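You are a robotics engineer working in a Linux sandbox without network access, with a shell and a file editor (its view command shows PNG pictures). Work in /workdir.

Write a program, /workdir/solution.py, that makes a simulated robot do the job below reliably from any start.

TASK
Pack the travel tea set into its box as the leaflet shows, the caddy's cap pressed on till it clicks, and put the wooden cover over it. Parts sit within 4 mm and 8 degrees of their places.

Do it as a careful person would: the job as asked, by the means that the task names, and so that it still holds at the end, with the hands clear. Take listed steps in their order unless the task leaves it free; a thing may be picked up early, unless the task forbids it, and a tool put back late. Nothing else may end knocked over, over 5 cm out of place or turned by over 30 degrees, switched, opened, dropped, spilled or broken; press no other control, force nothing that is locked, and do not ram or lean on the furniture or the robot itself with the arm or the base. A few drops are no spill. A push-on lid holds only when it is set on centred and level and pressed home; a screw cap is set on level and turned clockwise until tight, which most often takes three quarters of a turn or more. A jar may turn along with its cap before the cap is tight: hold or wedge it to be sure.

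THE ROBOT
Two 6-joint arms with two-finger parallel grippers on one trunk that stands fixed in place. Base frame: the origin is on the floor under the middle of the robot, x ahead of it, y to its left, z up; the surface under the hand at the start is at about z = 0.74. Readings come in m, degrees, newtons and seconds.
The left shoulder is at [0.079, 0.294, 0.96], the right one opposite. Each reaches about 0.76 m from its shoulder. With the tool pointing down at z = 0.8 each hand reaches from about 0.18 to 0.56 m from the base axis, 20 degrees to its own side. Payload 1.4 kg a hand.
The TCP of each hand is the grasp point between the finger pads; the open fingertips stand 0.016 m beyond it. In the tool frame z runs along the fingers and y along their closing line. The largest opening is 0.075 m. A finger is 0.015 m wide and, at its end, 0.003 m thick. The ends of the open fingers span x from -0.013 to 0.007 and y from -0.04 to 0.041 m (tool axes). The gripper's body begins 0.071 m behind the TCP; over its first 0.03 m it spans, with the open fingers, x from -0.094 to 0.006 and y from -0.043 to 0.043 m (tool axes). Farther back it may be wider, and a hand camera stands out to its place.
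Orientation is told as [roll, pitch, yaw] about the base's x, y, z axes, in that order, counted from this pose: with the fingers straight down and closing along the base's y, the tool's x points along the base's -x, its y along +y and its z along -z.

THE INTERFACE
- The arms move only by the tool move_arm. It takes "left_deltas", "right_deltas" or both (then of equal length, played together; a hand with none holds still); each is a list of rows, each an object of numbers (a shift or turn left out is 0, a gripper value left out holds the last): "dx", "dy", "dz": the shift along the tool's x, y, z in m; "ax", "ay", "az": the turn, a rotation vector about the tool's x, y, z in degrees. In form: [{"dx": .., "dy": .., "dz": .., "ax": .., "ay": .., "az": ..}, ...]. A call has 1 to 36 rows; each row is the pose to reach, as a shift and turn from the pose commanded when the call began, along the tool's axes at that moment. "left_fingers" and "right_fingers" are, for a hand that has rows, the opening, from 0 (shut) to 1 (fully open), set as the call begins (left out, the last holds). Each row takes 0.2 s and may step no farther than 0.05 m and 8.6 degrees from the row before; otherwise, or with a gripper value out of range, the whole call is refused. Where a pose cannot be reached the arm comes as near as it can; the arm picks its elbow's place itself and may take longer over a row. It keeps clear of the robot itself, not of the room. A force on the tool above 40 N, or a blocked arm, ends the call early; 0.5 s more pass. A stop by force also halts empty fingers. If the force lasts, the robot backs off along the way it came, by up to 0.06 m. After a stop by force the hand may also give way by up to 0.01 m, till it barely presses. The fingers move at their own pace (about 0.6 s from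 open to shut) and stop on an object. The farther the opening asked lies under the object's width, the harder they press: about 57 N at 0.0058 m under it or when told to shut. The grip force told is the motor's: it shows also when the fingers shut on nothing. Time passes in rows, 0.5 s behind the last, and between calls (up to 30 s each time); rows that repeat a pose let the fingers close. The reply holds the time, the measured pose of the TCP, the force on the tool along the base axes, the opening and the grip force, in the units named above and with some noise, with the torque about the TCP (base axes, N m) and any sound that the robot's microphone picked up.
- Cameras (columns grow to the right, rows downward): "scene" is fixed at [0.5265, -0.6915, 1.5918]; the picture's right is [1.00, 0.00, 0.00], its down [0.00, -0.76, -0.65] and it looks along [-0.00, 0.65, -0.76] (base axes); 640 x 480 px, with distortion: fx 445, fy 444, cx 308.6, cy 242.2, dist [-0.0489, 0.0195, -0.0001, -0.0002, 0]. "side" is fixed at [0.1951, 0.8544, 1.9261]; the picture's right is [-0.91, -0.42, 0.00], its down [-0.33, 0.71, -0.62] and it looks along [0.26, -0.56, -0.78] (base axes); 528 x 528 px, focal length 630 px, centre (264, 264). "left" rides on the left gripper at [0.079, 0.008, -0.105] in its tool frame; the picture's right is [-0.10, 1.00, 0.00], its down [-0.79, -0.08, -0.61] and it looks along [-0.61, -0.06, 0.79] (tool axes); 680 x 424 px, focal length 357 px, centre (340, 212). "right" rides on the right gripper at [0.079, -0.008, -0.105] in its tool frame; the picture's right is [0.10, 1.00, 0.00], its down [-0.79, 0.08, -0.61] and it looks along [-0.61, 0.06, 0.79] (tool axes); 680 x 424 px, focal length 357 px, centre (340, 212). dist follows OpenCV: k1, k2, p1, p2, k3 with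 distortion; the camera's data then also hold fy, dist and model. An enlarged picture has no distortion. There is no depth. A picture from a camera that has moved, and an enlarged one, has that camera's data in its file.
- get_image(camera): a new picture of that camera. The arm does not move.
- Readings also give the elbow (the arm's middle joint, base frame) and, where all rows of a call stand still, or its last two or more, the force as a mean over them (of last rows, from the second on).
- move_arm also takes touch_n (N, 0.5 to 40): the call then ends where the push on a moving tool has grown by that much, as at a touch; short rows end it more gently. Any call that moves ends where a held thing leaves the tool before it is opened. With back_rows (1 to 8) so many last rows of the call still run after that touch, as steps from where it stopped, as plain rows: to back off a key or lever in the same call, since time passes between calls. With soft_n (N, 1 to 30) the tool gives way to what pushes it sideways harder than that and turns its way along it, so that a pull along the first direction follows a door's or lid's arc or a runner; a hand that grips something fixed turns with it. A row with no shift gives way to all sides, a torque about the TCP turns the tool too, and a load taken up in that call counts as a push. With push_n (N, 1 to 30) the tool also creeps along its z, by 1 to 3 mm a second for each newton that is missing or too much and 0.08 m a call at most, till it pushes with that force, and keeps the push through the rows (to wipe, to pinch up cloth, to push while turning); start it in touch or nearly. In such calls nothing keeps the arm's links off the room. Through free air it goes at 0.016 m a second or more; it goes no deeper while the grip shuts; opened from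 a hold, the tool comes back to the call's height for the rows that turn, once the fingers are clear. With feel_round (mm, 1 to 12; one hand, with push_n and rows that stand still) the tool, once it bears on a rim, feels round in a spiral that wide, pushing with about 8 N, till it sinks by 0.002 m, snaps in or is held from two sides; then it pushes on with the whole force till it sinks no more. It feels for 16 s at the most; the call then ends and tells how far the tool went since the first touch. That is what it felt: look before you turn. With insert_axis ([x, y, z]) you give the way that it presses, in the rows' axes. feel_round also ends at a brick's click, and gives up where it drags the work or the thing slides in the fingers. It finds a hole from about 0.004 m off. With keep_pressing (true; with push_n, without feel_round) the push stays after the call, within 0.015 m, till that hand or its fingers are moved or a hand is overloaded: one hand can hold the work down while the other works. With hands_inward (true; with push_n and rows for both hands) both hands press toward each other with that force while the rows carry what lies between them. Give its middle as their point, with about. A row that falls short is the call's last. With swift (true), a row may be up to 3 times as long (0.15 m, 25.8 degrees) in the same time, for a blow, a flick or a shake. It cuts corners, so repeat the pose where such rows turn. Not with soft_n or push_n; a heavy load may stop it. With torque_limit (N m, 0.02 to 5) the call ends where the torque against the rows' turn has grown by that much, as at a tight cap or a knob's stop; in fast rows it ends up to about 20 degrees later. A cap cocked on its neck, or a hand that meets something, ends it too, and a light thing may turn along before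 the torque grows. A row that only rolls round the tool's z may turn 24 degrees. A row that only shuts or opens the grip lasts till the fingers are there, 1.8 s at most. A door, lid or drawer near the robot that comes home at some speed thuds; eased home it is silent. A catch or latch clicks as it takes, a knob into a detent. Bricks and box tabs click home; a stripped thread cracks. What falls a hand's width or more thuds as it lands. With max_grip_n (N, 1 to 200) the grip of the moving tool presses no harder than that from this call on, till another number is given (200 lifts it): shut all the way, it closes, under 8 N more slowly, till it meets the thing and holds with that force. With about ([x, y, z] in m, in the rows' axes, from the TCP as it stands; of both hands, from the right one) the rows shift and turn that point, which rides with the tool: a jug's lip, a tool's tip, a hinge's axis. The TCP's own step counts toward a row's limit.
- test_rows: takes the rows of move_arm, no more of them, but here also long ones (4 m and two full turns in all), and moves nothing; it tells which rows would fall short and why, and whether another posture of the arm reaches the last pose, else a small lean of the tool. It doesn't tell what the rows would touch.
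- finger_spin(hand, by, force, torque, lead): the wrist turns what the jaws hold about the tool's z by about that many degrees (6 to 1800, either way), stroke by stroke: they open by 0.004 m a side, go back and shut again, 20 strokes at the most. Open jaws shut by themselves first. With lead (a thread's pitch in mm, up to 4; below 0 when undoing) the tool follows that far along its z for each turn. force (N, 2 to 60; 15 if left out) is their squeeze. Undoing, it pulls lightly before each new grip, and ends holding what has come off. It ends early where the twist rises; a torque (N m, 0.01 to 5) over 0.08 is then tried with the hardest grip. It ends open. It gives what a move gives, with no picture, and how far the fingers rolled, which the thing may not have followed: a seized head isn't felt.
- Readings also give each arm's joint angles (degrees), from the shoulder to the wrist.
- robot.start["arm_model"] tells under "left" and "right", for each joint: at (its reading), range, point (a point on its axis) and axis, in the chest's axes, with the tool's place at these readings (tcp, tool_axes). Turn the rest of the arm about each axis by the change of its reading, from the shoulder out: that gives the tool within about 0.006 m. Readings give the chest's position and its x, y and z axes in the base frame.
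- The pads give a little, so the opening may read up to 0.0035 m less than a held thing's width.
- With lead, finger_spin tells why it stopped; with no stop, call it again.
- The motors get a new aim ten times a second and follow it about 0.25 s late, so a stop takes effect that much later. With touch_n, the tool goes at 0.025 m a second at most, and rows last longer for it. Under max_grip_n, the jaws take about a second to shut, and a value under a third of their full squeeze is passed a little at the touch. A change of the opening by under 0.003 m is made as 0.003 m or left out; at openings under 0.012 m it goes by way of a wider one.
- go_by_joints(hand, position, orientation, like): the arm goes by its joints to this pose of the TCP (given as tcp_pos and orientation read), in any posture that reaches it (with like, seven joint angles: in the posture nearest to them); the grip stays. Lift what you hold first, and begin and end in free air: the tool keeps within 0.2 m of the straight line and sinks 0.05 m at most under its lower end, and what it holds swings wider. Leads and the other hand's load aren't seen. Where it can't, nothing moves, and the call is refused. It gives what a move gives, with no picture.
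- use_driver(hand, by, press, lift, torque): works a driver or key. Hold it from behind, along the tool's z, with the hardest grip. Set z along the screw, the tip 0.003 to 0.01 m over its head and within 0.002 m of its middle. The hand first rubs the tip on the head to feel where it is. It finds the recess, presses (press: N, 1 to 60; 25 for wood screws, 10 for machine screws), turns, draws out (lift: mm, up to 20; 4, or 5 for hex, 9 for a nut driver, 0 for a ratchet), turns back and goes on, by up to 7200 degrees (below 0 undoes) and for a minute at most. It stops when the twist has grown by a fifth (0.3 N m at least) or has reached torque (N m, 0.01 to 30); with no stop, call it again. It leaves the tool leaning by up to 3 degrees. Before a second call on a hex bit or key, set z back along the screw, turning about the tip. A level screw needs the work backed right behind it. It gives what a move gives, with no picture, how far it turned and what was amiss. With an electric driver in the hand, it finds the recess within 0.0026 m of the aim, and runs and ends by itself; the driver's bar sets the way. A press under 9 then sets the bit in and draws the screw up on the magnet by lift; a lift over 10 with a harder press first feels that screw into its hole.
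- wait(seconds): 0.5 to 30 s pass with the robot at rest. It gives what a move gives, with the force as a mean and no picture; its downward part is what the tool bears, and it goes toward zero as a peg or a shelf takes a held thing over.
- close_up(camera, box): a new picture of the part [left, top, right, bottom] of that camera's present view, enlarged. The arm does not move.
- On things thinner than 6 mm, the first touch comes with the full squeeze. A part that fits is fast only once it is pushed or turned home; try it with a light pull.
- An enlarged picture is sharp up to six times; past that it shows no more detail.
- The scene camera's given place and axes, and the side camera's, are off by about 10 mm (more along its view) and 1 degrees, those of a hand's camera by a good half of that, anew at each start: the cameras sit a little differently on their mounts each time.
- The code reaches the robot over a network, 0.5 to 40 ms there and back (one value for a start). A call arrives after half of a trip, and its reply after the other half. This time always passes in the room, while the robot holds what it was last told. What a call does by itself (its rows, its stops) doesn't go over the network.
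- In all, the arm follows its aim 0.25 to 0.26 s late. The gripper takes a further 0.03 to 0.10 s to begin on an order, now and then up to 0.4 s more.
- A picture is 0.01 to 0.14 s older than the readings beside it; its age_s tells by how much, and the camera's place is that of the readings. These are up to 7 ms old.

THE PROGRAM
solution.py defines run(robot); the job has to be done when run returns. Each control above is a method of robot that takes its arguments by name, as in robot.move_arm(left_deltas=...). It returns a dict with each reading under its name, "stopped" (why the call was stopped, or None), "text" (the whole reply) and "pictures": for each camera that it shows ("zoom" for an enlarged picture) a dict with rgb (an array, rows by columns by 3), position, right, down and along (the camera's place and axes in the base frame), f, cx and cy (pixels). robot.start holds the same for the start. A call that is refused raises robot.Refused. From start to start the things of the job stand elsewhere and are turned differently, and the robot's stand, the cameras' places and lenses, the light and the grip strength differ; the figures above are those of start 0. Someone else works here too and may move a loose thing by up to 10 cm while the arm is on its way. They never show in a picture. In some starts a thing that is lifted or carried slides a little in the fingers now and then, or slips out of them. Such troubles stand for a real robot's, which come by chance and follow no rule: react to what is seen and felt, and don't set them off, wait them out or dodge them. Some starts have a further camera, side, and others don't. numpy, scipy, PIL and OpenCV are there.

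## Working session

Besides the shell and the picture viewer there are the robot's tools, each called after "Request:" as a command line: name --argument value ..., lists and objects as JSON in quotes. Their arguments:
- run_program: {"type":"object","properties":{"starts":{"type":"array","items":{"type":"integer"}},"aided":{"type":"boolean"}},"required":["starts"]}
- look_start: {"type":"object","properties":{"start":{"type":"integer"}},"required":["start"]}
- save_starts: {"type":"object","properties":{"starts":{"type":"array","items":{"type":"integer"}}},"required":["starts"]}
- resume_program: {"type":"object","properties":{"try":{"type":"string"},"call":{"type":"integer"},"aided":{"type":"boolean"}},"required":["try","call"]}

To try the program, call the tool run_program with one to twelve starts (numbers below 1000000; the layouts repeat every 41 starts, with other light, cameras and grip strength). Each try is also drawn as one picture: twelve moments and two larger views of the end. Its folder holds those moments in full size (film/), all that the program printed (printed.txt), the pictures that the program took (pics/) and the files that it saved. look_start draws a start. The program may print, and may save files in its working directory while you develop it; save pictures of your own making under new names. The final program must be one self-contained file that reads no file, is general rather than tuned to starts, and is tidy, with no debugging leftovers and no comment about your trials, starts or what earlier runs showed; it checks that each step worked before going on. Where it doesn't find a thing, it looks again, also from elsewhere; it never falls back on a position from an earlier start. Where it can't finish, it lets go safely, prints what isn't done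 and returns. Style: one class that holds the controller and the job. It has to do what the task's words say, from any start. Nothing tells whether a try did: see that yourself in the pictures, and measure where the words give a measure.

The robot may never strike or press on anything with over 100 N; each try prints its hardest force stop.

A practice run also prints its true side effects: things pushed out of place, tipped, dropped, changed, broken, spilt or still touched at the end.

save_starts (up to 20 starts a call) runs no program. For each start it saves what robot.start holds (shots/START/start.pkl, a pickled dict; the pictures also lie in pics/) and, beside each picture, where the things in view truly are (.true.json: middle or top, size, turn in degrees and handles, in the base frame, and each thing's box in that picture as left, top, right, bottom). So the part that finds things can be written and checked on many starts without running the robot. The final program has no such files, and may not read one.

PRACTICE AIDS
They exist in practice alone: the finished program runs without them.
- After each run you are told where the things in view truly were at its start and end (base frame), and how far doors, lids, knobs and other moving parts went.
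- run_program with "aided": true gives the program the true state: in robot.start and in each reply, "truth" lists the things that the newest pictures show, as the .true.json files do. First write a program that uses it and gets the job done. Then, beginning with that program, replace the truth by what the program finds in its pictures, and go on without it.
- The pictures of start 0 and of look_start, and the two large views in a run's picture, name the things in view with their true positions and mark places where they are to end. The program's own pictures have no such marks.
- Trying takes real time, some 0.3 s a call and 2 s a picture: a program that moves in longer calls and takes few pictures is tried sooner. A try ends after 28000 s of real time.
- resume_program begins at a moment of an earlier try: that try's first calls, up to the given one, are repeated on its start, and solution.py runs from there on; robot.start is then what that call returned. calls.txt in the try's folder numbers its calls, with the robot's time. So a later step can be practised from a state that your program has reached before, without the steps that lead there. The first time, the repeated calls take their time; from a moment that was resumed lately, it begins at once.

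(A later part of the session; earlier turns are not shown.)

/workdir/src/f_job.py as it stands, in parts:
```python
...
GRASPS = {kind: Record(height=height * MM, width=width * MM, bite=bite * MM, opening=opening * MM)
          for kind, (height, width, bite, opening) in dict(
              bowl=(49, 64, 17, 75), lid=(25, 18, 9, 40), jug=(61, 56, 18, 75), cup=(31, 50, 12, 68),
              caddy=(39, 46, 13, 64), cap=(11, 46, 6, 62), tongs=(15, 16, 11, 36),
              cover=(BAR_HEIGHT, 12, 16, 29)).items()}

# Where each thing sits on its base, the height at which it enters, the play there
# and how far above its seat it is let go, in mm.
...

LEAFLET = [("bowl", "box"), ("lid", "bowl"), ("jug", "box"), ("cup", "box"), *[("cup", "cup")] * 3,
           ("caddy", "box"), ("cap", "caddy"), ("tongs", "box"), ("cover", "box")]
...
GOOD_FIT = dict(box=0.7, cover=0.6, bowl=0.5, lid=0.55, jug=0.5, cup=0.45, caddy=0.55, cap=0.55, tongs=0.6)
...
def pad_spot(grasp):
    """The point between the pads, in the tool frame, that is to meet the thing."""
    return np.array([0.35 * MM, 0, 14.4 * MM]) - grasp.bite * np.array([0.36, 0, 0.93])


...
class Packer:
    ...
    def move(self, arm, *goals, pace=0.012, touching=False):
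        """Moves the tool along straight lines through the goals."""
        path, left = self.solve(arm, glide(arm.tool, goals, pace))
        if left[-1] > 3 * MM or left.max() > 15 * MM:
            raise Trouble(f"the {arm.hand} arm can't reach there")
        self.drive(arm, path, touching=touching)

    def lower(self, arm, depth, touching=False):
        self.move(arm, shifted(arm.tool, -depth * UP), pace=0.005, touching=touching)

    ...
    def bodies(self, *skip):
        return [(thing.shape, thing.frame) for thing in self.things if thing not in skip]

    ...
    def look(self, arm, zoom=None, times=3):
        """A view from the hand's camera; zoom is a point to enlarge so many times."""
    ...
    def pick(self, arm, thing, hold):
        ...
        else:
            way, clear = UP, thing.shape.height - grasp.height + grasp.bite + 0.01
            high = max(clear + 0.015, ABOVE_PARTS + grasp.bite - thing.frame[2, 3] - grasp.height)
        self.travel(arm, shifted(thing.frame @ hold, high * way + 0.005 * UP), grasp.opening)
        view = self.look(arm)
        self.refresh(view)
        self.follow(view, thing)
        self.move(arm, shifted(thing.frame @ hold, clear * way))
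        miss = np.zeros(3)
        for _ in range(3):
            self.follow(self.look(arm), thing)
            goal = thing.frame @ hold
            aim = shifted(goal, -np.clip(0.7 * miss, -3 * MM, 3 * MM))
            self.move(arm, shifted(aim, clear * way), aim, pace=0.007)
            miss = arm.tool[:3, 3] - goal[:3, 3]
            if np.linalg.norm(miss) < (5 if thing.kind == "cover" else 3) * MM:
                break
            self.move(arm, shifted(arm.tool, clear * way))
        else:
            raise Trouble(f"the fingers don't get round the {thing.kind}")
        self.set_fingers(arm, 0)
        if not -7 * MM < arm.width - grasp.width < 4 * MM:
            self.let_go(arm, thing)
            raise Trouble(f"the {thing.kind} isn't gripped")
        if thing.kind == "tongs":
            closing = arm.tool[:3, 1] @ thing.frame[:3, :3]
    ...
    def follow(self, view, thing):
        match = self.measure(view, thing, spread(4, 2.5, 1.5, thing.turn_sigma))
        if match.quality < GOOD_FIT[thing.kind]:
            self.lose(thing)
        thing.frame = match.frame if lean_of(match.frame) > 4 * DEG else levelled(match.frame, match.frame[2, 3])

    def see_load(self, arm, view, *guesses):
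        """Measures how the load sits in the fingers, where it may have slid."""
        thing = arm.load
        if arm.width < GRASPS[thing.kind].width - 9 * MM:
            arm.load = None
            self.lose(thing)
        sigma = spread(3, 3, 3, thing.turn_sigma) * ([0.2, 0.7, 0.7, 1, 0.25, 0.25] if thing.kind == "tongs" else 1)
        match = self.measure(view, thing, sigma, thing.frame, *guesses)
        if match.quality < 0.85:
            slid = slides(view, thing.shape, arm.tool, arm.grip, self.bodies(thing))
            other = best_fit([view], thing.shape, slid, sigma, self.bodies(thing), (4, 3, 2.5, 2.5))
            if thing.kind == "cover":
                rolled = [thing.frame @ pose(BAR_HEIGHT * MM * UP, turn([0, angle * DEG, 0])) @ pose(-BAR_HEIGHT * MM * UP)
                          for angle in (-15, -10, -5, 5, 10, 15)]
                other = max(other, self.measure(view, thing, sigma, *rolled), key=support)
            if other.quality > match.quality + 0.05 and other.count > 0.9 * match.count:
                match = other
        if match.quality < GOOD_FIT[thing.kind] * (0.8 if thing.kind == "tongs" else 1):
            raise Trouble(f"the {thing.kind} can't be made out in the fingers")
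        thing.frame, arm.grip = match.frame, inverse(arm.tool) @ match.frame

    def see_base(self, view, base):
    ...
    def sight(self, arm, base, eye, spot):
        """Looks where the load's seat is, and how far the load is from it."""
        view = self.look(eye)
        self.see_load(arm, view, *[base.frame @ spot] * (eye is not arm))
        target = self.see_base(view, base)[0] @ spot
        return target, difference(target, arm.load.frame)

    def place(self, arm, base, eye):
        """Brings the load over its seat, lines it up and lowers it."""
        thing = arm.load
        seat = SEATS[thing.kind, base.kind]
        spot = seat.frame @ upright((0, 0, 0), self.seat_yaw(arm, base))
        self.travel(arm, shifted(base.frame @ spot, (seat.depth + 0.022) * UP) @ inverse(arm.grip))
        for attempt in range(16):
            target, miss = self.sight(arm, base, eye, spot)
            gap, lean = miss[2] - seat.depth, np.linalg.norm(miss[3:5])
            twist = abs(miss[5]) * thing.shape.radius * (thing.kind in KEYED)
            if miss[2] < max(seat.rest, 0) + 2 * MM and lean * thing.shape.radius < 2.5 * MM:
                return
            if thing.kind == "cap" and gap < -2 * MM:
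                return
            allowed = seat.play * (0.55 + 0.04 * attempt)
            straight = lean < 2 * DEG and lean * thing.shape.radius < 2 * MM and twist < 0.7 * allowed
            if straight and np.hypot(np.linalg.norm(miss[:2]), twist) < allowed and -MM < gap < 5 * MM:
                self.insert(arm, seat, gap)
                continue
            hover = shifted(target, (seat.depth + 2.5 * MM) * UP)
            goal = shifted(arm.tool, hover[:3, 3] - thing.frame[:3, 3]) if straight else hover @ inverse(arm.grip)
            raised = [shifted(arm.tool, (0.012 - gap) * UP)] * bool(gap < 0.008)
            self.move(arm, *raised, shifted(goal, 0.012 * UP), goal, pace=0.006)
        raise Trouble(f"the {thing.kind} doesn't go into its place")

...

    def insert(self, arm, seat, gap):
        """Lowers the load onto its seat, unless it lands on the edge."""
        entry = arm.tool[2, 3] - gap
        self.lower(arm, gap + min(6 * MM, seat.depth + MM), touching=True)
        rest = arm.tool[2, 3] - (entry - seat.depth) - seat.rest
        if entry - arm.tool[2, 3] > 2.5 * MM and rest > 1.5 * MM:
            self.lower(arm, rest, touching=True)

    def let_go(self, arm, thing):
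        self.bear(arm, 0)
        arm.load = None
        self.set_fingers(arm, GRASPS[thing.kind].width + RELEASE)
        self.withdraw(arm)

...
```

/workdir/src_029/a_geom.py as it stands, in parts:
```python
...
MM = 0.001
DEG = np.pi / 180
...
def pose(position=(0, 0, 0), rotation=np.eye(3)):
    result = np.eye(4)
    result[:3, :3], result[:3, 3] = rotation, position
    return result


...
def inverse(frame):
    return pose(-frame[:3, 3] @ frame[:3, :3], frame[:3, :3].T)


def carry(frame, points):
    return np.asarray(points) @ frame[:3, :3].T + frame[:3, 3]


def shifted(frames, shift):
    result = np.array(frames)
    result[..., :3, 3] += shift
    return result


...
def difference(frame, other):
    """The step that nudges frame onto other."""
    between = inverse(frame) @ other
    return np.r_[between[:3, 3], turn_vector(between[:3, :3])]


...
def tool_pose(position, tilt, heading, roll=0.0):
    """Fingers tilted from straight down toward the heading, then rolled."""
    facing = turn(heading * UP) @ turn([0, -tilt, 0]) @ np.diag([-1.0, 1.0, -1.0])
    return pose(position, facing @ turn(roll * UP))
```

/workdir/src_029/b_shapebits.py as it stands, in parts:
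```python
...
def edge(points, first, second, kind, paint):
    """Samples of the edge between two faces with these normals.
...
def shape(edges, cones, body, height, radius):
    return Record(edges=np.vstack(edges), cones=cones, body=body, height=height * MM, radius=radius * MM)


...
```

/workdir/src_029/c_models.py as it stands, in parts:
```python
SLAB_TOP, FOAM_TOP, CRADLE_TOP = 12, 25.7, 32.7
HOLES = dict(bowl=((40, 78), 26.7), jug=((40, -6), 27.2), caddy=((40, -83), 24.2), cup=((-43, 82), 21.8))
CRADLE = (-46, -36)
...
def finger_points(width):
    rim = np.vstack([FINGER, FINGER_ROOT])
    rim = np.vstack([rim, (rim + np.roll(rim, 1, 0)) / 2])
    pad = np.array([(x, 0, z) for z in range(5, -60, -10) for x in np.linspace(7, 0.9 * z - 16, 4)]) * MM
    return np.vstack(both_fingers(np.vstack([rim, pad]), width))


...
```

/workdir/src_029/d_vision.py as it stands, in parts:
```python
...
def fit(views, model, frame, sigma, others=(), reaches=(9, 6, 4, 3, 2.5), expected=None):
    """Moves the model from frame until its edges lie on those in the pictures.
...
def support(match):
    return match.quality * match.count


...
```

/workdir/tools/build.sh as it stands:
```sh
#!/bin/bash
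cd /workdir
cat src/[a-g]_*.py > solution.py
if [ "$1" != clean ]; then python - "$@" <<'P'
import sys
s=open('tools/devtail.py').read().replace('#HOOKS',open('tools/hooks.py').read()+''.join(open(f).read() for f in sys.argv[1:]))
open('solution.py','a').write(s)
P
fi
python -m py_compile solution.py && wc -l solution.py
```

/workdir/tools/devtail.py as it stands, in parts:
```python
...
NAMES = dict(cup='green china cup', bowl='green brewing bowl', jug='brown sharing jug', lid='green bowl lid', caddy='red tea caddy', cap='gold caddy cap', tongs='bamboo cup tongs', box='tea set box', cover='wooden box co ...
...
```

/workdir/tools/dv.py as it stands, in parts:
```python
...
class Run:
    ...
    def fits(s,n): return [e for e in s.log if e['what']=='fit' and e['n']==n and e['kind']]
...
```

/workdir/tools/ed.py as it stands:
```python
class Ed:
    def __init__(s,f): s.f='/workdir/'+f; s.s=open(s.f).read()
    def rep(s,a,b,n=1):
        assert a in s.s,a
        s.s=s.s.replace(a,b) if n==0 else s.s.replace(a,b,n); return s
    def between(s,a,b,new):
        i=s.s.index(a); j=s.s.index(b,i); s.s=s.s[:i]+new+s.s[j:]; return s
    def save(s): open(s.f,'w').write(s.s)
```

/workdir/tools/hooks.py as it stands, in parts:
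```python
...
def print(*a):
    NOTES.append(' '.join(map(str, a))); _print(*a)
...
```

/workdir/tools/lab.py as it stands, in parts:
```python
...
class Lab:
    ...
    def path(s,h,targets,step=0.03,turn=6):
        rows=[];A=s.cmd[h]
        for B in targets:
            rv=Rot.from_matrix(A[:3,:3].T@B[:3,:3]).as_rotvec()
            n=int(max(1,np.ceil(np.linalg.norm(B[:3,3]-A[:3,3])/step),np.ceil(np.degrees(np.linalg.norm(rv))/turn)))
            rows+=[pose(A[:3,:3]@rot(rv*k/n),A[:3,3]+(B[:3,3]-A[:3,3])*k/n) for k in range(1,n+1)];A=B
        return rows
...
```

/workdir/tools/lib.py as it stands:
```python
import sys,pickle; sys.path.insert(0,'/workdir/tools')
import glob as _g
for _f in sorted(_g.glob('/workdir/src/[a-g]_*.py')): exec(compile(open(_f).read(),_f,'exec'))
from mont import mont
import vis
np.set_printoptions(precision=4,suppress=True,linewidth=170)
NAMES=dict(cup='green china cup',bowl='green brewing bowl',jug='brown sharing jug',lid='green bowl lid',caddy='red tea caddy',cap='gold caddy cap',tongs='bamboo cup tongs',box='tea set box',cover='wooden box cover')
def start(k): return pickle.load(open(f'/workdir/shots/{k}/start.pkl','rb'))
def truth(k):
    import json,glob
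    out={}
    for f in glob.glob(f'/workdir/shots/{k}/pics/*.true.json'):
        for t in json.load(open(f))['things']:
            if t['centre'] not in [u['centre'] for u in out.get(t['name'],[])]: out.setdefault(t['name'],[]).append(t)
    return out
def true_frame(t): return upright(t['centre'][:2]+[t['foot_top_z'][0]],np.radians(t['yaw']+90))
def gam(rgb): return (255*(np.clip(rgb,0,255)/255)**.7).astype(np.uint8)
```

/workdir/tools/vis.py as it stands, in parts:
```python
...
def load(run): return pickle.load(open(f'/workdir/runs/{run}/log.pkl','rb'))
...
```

View /workdir/view/m.png

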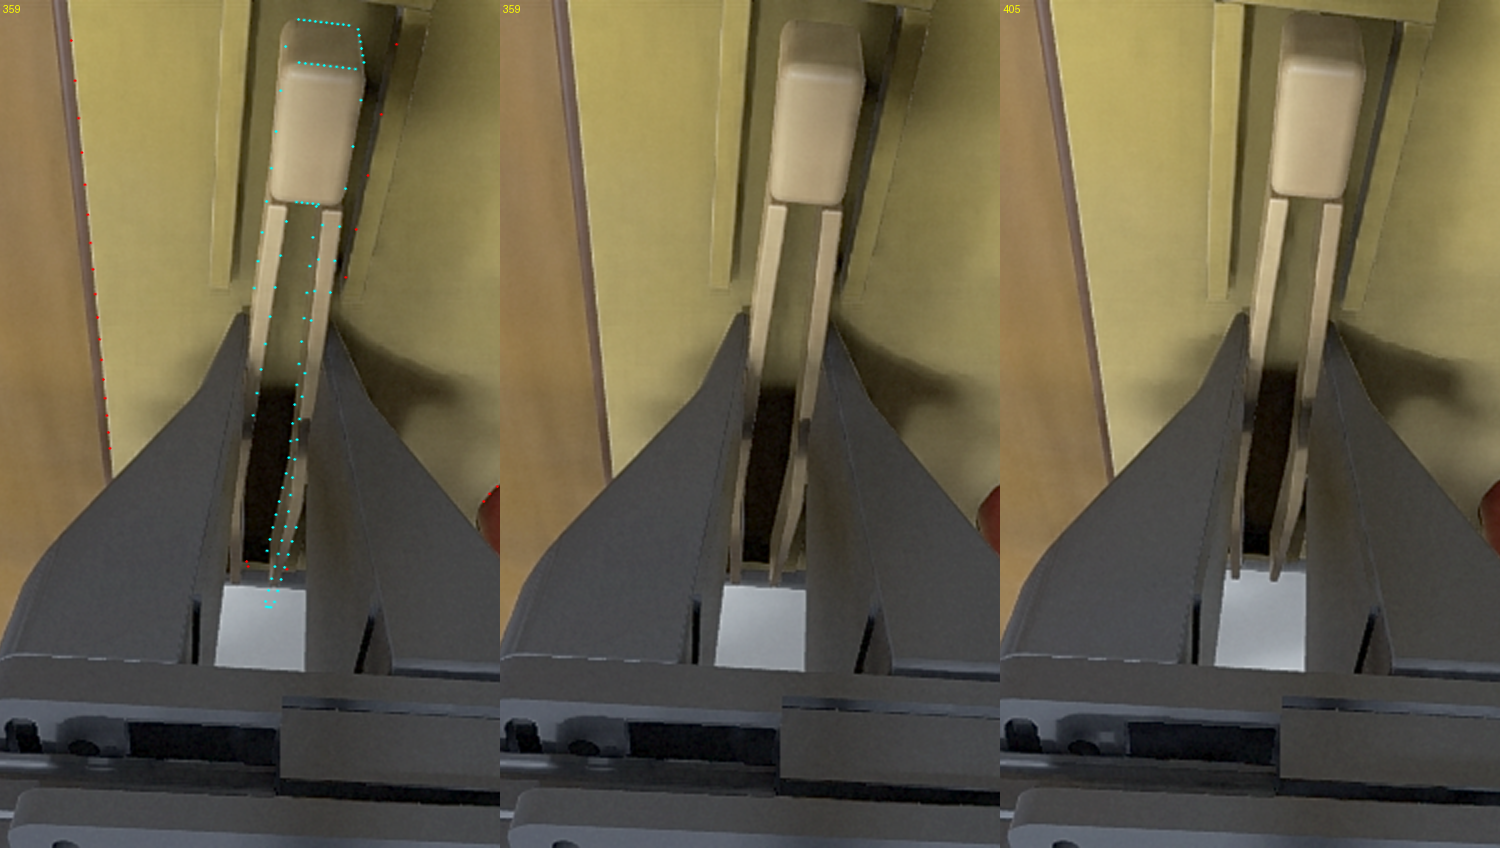

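```bash
cd /workdir/tools; cat > t26.py <<'E'
from dv import *
np.set_printoptions(precision=1,suppress=True,linewidth=220)
R=Run(sys.argv[1]); a,b=map(int,sys.argv[2:4]); ref=None
for n,e in R.views.items():
    if a<=n<=b and e['load']=='tongs':
        fs=[f for f in R.fits(n) if f['kind']=='tongs']; t=[t for t in e['truth'] if t['name']==NAMES['tongs']][0]
        if ref is None: ref=e['grip']
        print(n,'true tilt',t['tilt'],' | '.join(f"q{f['match']['quality']:.2f} n{f['match']['count']} p{difference(ref,inverse(e['tool'])@f['match']['frame'])[3]/DEG:.1f}" for f in fs))
E
python t26.py 029_start37 343 406 | cut -c1-200
```

```text
343 true tilt 0 q0.90 n91 p-1.1 | q0.86 n83 p0.6 | q0.74 n75 p-1.4 | q0.87 n84 p0.6
345 true tilt 1 q0.70 n68 p-0.7 | q0.69 n67 p-0.7 | q0.65 n64 p-0.7 | q0.70 n67 p1.0 | q0.69 n67 p-0.7 | q0.69 n67 p-0.7 | q0.69 n72 p-3.1 | q0.70 n73 p-3.2
347 true tilt 1 q0.72 n71 p-4.0 | q0.73 n71 p-0.7 | q0.75 n76 p-1.1 | q0.75 n71 p1.1 | q0.74 n73 p-0.7 | q0.73 n71 p-0.7 | q0.56 n43 p12.7 | q0.65 n68 p-0.3
349 true tilt 1 q0.74 n74 p-4.1 | q0.69 n68 p-0.9 | q0.68 n67 p-2.3 | q0.70 n68 p-0.6 | q0.70 n69 p-0.7 | q0.67 n70 p-1.9 | q0.70 n68 p-0.7 | q0.59 n47 p8.5
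351 true tilt 3 q0.71 n72 p-4.1 | q0.71 n72 p-4.1 | q0.71 n71 p-4.1 | q0.67 n65 p-1.4 | q0.68 n65 p-0.8 | q0.69 n70 p-1.9 | q0.61 n62 p1.7 | q0.67 n52 p7.2
353 true tilt 3 q0.70 n71 p-4.2 | q0.69 n70 p-4.2 | q0.69 n68 p-2.4 | q0.65 n63 p-1.4 | q0.67 n64 p-0.9 | q0.49 n38 p7.5 | q0.51 n50 p0.7 | q0.64 n67 p-0.3
355 true tilt 3 q0.66 n67 p-4.3 | q0.68 n69 p-4.3 | q0.50 n50 p-6.6 | q0.67 n66 p-1.6 | q0.54 n43 p10.2 | q0.50 n38 p6.1 | q0.60 n43 p6.8 | q0.62 n46 p8.2
357 true tilt 3 q0.78 n79 p-4.3 | q0.78 n79 p-4.3 | q0.69 n68 p-2.7 | q0.70 n68 p-1.5 | q0.79 n80 p-4.2 | q0.78 n79 p-4.3 | q0.76 n76 p-4.3 | q0.72 n70 p-0.9
359 true tilt 3 q0.69 n69 p-4.3 | q0.68 n69 p-4.3 | q0.48 n48 p-6.5 | q0.62 n61 p-1.6 | q0.54 n35 p8.6 | q0.69 n67 p-1.0 | q0.45 n35 p5.9 | q0.54 n40 p6.9
361 true tilt 3 q0.76 n76 p-4.4 | q0.74 n75 p-4.4 | q0.75 n76 p-4.4 | q0.68 n67 p-1.6 | q0.73 n71 p-1.0 | q0.74 n74 p-4.3 | q0.64 n65 p-0.6 | q0.64 n64 p0.5
363 true tilt 3 q0.66 n66 p-4.4 | q0.67 n67 p-4.4 | q0.53 n48 p-4.7 | q0.65 n64 p-1.7 | q0.62 n58 p-0.1 | q0.51 n30 p5.9 | q0.47 n38 p4.6 | q0.41 n31 p8.4
365 true tilt 3 q0.74 n75 p-4.4 | q0.73 n73 p-4.4 | q0.72 n71 p-2.7 | q0.72 n71 p-1.6 | q0.74 n72 p-1.0 | q0.72 n72 p-4.3 | q0.67 n70 p-0.6 | q0.74 n74 p-4.3
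367 true tilt 3 q0.67 n67 p-4.4 | q0.68 n68 p-4.4 | q0.50 n50 p-6.3 | q0.59 n58 p-1.7 | q0.64 n62 p-1.1 | q0.45 n34 p7.8 | q0.58 n43 p8.5 | q0.48 n37 p11.0
369 true tilt 3 q0.76 n76 p-4.4 | q0.76 n76 p-4.4 | q0.73 n73 p-4.3 | q0.66 n65 p-1.6 | q0.71 n69 p-1.1 | q0.73 n75 p-3.9 | q0.64 n60 p2.4 | q0.64 n64 p-0.7
371 true tilt 3 q0.61 n60 p-4.2 | q0.60 n59 p-4.3 | q0.55 n47 p-4.1 | q0.68 n67 p-1.8 | q0.60 n43 p5.9 | q0.60 n41 p9.2 | q0.61 n60 p-4.0 | q0.58 n53 p-0.7
373 true tilt 0 q0.69 n70 p-4.2 | q0.69 n68 p-1.4 | q0.70 n71 p-4.2 | q0.70 n68 p-1.4 | q0.68 n50 p8.9 | q0.68 n66 p-0.9 | q0.55 n44 p7.2 | q0.68 n50 p8.8
375 true tilt 3 q0.73 n74 p-4.4 | q0.74 n74 p-4.4 | q0.65 n64 p-3.4 | q0.65 n64 p-1.7 | q0.48 n36 p10.9 | q0.67 n70 p-0.6 | q0.52 n41 p7.4 | q0.69 n71 p-2.1
392 true tilt 0 q0.89 n95 p-0.8 | q0.84 n84 p0.8 | q0.79 n77 p-1.6 | q0.84 n85 p0.8
394 true tilt 1 q0.68 n73 p-1.8 | q0.76 n79 p-0.7 | q0.75 n71 p-0.8 | q0.78 n76 p1.2 | q0.76 n79 p-0.7 | q0.69 n74 p-2.9 | q0.76 n80 p-0.8 | q0.69 n75 p-3.1
396 true tilt 1 q0.84 n87 p-0.8 | q0.83 n86 p-0.8 | q0.81 n78 p-0.8 | q0.82 n80 p1.1 | q0.83 n86 p-0.8 | q0.69 n76 p-2.5 | q0.80 n87 p-0.3 | q0.76 n79 p-3.9
398 true tilt 2 q0.76 n79 p-0.7 | q0.77 n80 p-0.7 | q0.78 n73 p-0.7 | q0.81 n79 p1.1 | q0.65 n72 p-2.3 | q0.77 n80 p-0.7 | q0.69 n75 p-0.4 | q0.71 n78 p-2.9
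400 true tilt 2 q0.74 n76 p-0.6 | q0.73 n72 p1.3 | q0.76 n70 p-0.5 | q0.73 n71 p1.3 | q0.58 n46 p11.9 | q0.62 n51 p9.9 | q0.71 n73 p-0.7 | q0.72 n74 p-0.7
402 true tilt 1 q0.74 n76 p-0.8 | q0.76 n78 p-0.8 | q0.74 n70 p-0.6 | q0.74 n72 p1.1 | q0.76 n78 p-0.8 | q0.76 n78 p-0.8 | q0.76 n78 p-0.8 | q0.69 n59 p8.5
405 true tilt 1 q0.70 n66 p-0.6 | q0.61 n57 p-0.4 | q0.60 n50 p-1.9 | q0.59 n54 p-0.1 | q0.59 n32 p8.2 | q0.57 n27 p11.0 | q0.61 n30 p10.1 | q0.61 n34 p7.4
```

```bash
cd /workdir; python - <<'E'
import sys; sys.path.insert(0,'tools')
from ed import Ed
e=Ed('src/f_job.py')
e.between('# Where each thing sits on its base','LEAFLET = ','''# Where each thing sits on its base, the height at which it enters and the play there, in mm.
SEATS = {pair: Record(frame=pose(np.r_[spot, height] * MM), depth=(entry - height) * MM, play=play * MM)
         for pair, (spot, height, entry, play) in {
             ("bowl", "box"): (HOLES["bowl"][0], SLAB_TOP, FOAM_TOP, 2.5),
             ("lid", "bowl"): ((0, 0), 44, 50, 2),
             ("jug", "box"): (HOLES["jug"][0], SLAB_TOP, FOAM_TOP, 2.5),
             ("cup", "box"): (HOLES["cup"][0], SLAB_TOP, FOAM_TOP, 2.5),
             ("cup", "cup"): ((0, 0), 10, 32, 2.5),
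             ("caddy", "box"): (HOLES["caddy"][0], SLAB_TOP, FOAM_TOP, 1.4),
             ("cap", "caddy"): ((0, 0), 49.4, 59.5, 1.4),
             ("tongs", "box"): (CRADLE, FOAM_TOP, CRADLE_TOP, 2.4),
             ("cover", "box"): ((0, 0), SLAB_TOP, FOAM_TOP, 2)}.items()}

''')
e.rep('''        miss = np.zeros(3)
        for _ in range(3):
            self.follow(self.look(arm), thing)
            goal = thing.frame @ hold
            aim = shifted(goal, -np.clip(0.7 * miss, -3 * MM, 3 * MM))
            self.move(arm, shifted(aim, clear * way), aim, pace=0.007)
            miss = arm.tool[:3, 3] - goal[:3, 3]
            if np.linalg.norm(miss) < (5 if thing.kind == "cover" else 3) * MM:
                break
''','''        lead = np.zeros(3)
        for attempt in range(4):
            self.follow(self.look(arm), thing)
            goal = thing.frame @ hold
            self.move(arm, shifted(goal, lead + clear * way), shifted(goal, lead), pace=0.007)
            miss = arm.tool[:3, 3] - goal[:3, 3]
            if np.linalg.norm(miss) < ((5 if thing.kind == "cover" else 3) + 0.4 * attempt) * MM:
                break
            lead = np.clip(lead - 0.4 * miss, -3 * MM, 3 * MM)
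''')
e.rep('''    def see_load(self, arm, view, *guesses):
        """Measures how the load sits in the fingers, where it may have slid."""''','''    def see_load(self, arm, view, *guesses, trust=0.0):
        """Measures how the load sits in the fingers, where it may have slid; trust favours the grip known so far."""''')
e.rep('''                match = other
        if match.quality < GOOD_FIT[thing.kind] * (0.8''','''                match = other
        if trust:
            kept = fit([view], thing.shape, thing.frame, sigma / 3, self.bodies(thing), (3, 2.5))
            match = kept if (1 + trust) * support(kept) > support(match) else match
        if match.quality < GOOD_FIT[thing.kind] * (0.8''')
e.rep('''*[base.frame @ spot] * (eye is not arm))
''','''*[base.frame @ spot] * (eye is not arm), trust=0.3 * (arm.load.kind == "tongs"))
''')
e.rep('''            if miss[2] < max(seat.rest, 0) + 2 * MM and lean * thing.shape.radius < 2.5 * MM:
''','''            # A nested cup is let go before the fingertips meet the rim below it.
            tips = carry(inverse(arm.grip), finger_points(arm.width))[:, 2].min()
            rest = seat.depth + 2 * MM - tips if base.kind == "cup" else -MM
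            if miss[2] < max(rest, 0) + 2 * MM and lean * thing.shape.radius < 2.5 * MM:
''')
e.rep('self.insert(arm, seat, gap)','self.insert(arm, gap, seat.depth - rest)')
e.between('    def insert','    def let_go','''    def insert(self, arm, gap, depth):
        """Lowers the load by the gap and then so deep into its seat, unless it lands on the edge."""
        entry = arm.tool[2, 3] - gap
        self.lower(arm, gap + min(6 * MM, depth), touching=True)
        reached = entry - arm.tool[2, 3]
        if 2.5 * MM < reached < depth - 1.5 * MM:
            self.lower(arm, depth - reached, touching=True)

''')
e.save()
E
cd tools; python - <<'E'
from lib import *
g=GRASPS['cup']
for tilt in (14,22,30,38):
    hold=tool_pose((0,0,g.height),tilt*DEG,0)@pose(-pad_spot(g))
    print(tilt,carry(hold,finger_points(0.048))[:,2].min()/MM)
E
cd ..; tools/build.sh
```

```text
14 17.49290268169609
22 16.61998169773988
30 16.02695141300878
38 15.725354487433124
1764 solution.py
```

```bash
cd /workdir; sed -i 's/rest = seat.depth + 2 \* MM - tips/rest = seat.depth + MM - tips/' src/f_job.py; tools/build.sh
```

```text
1764 solution.py
```

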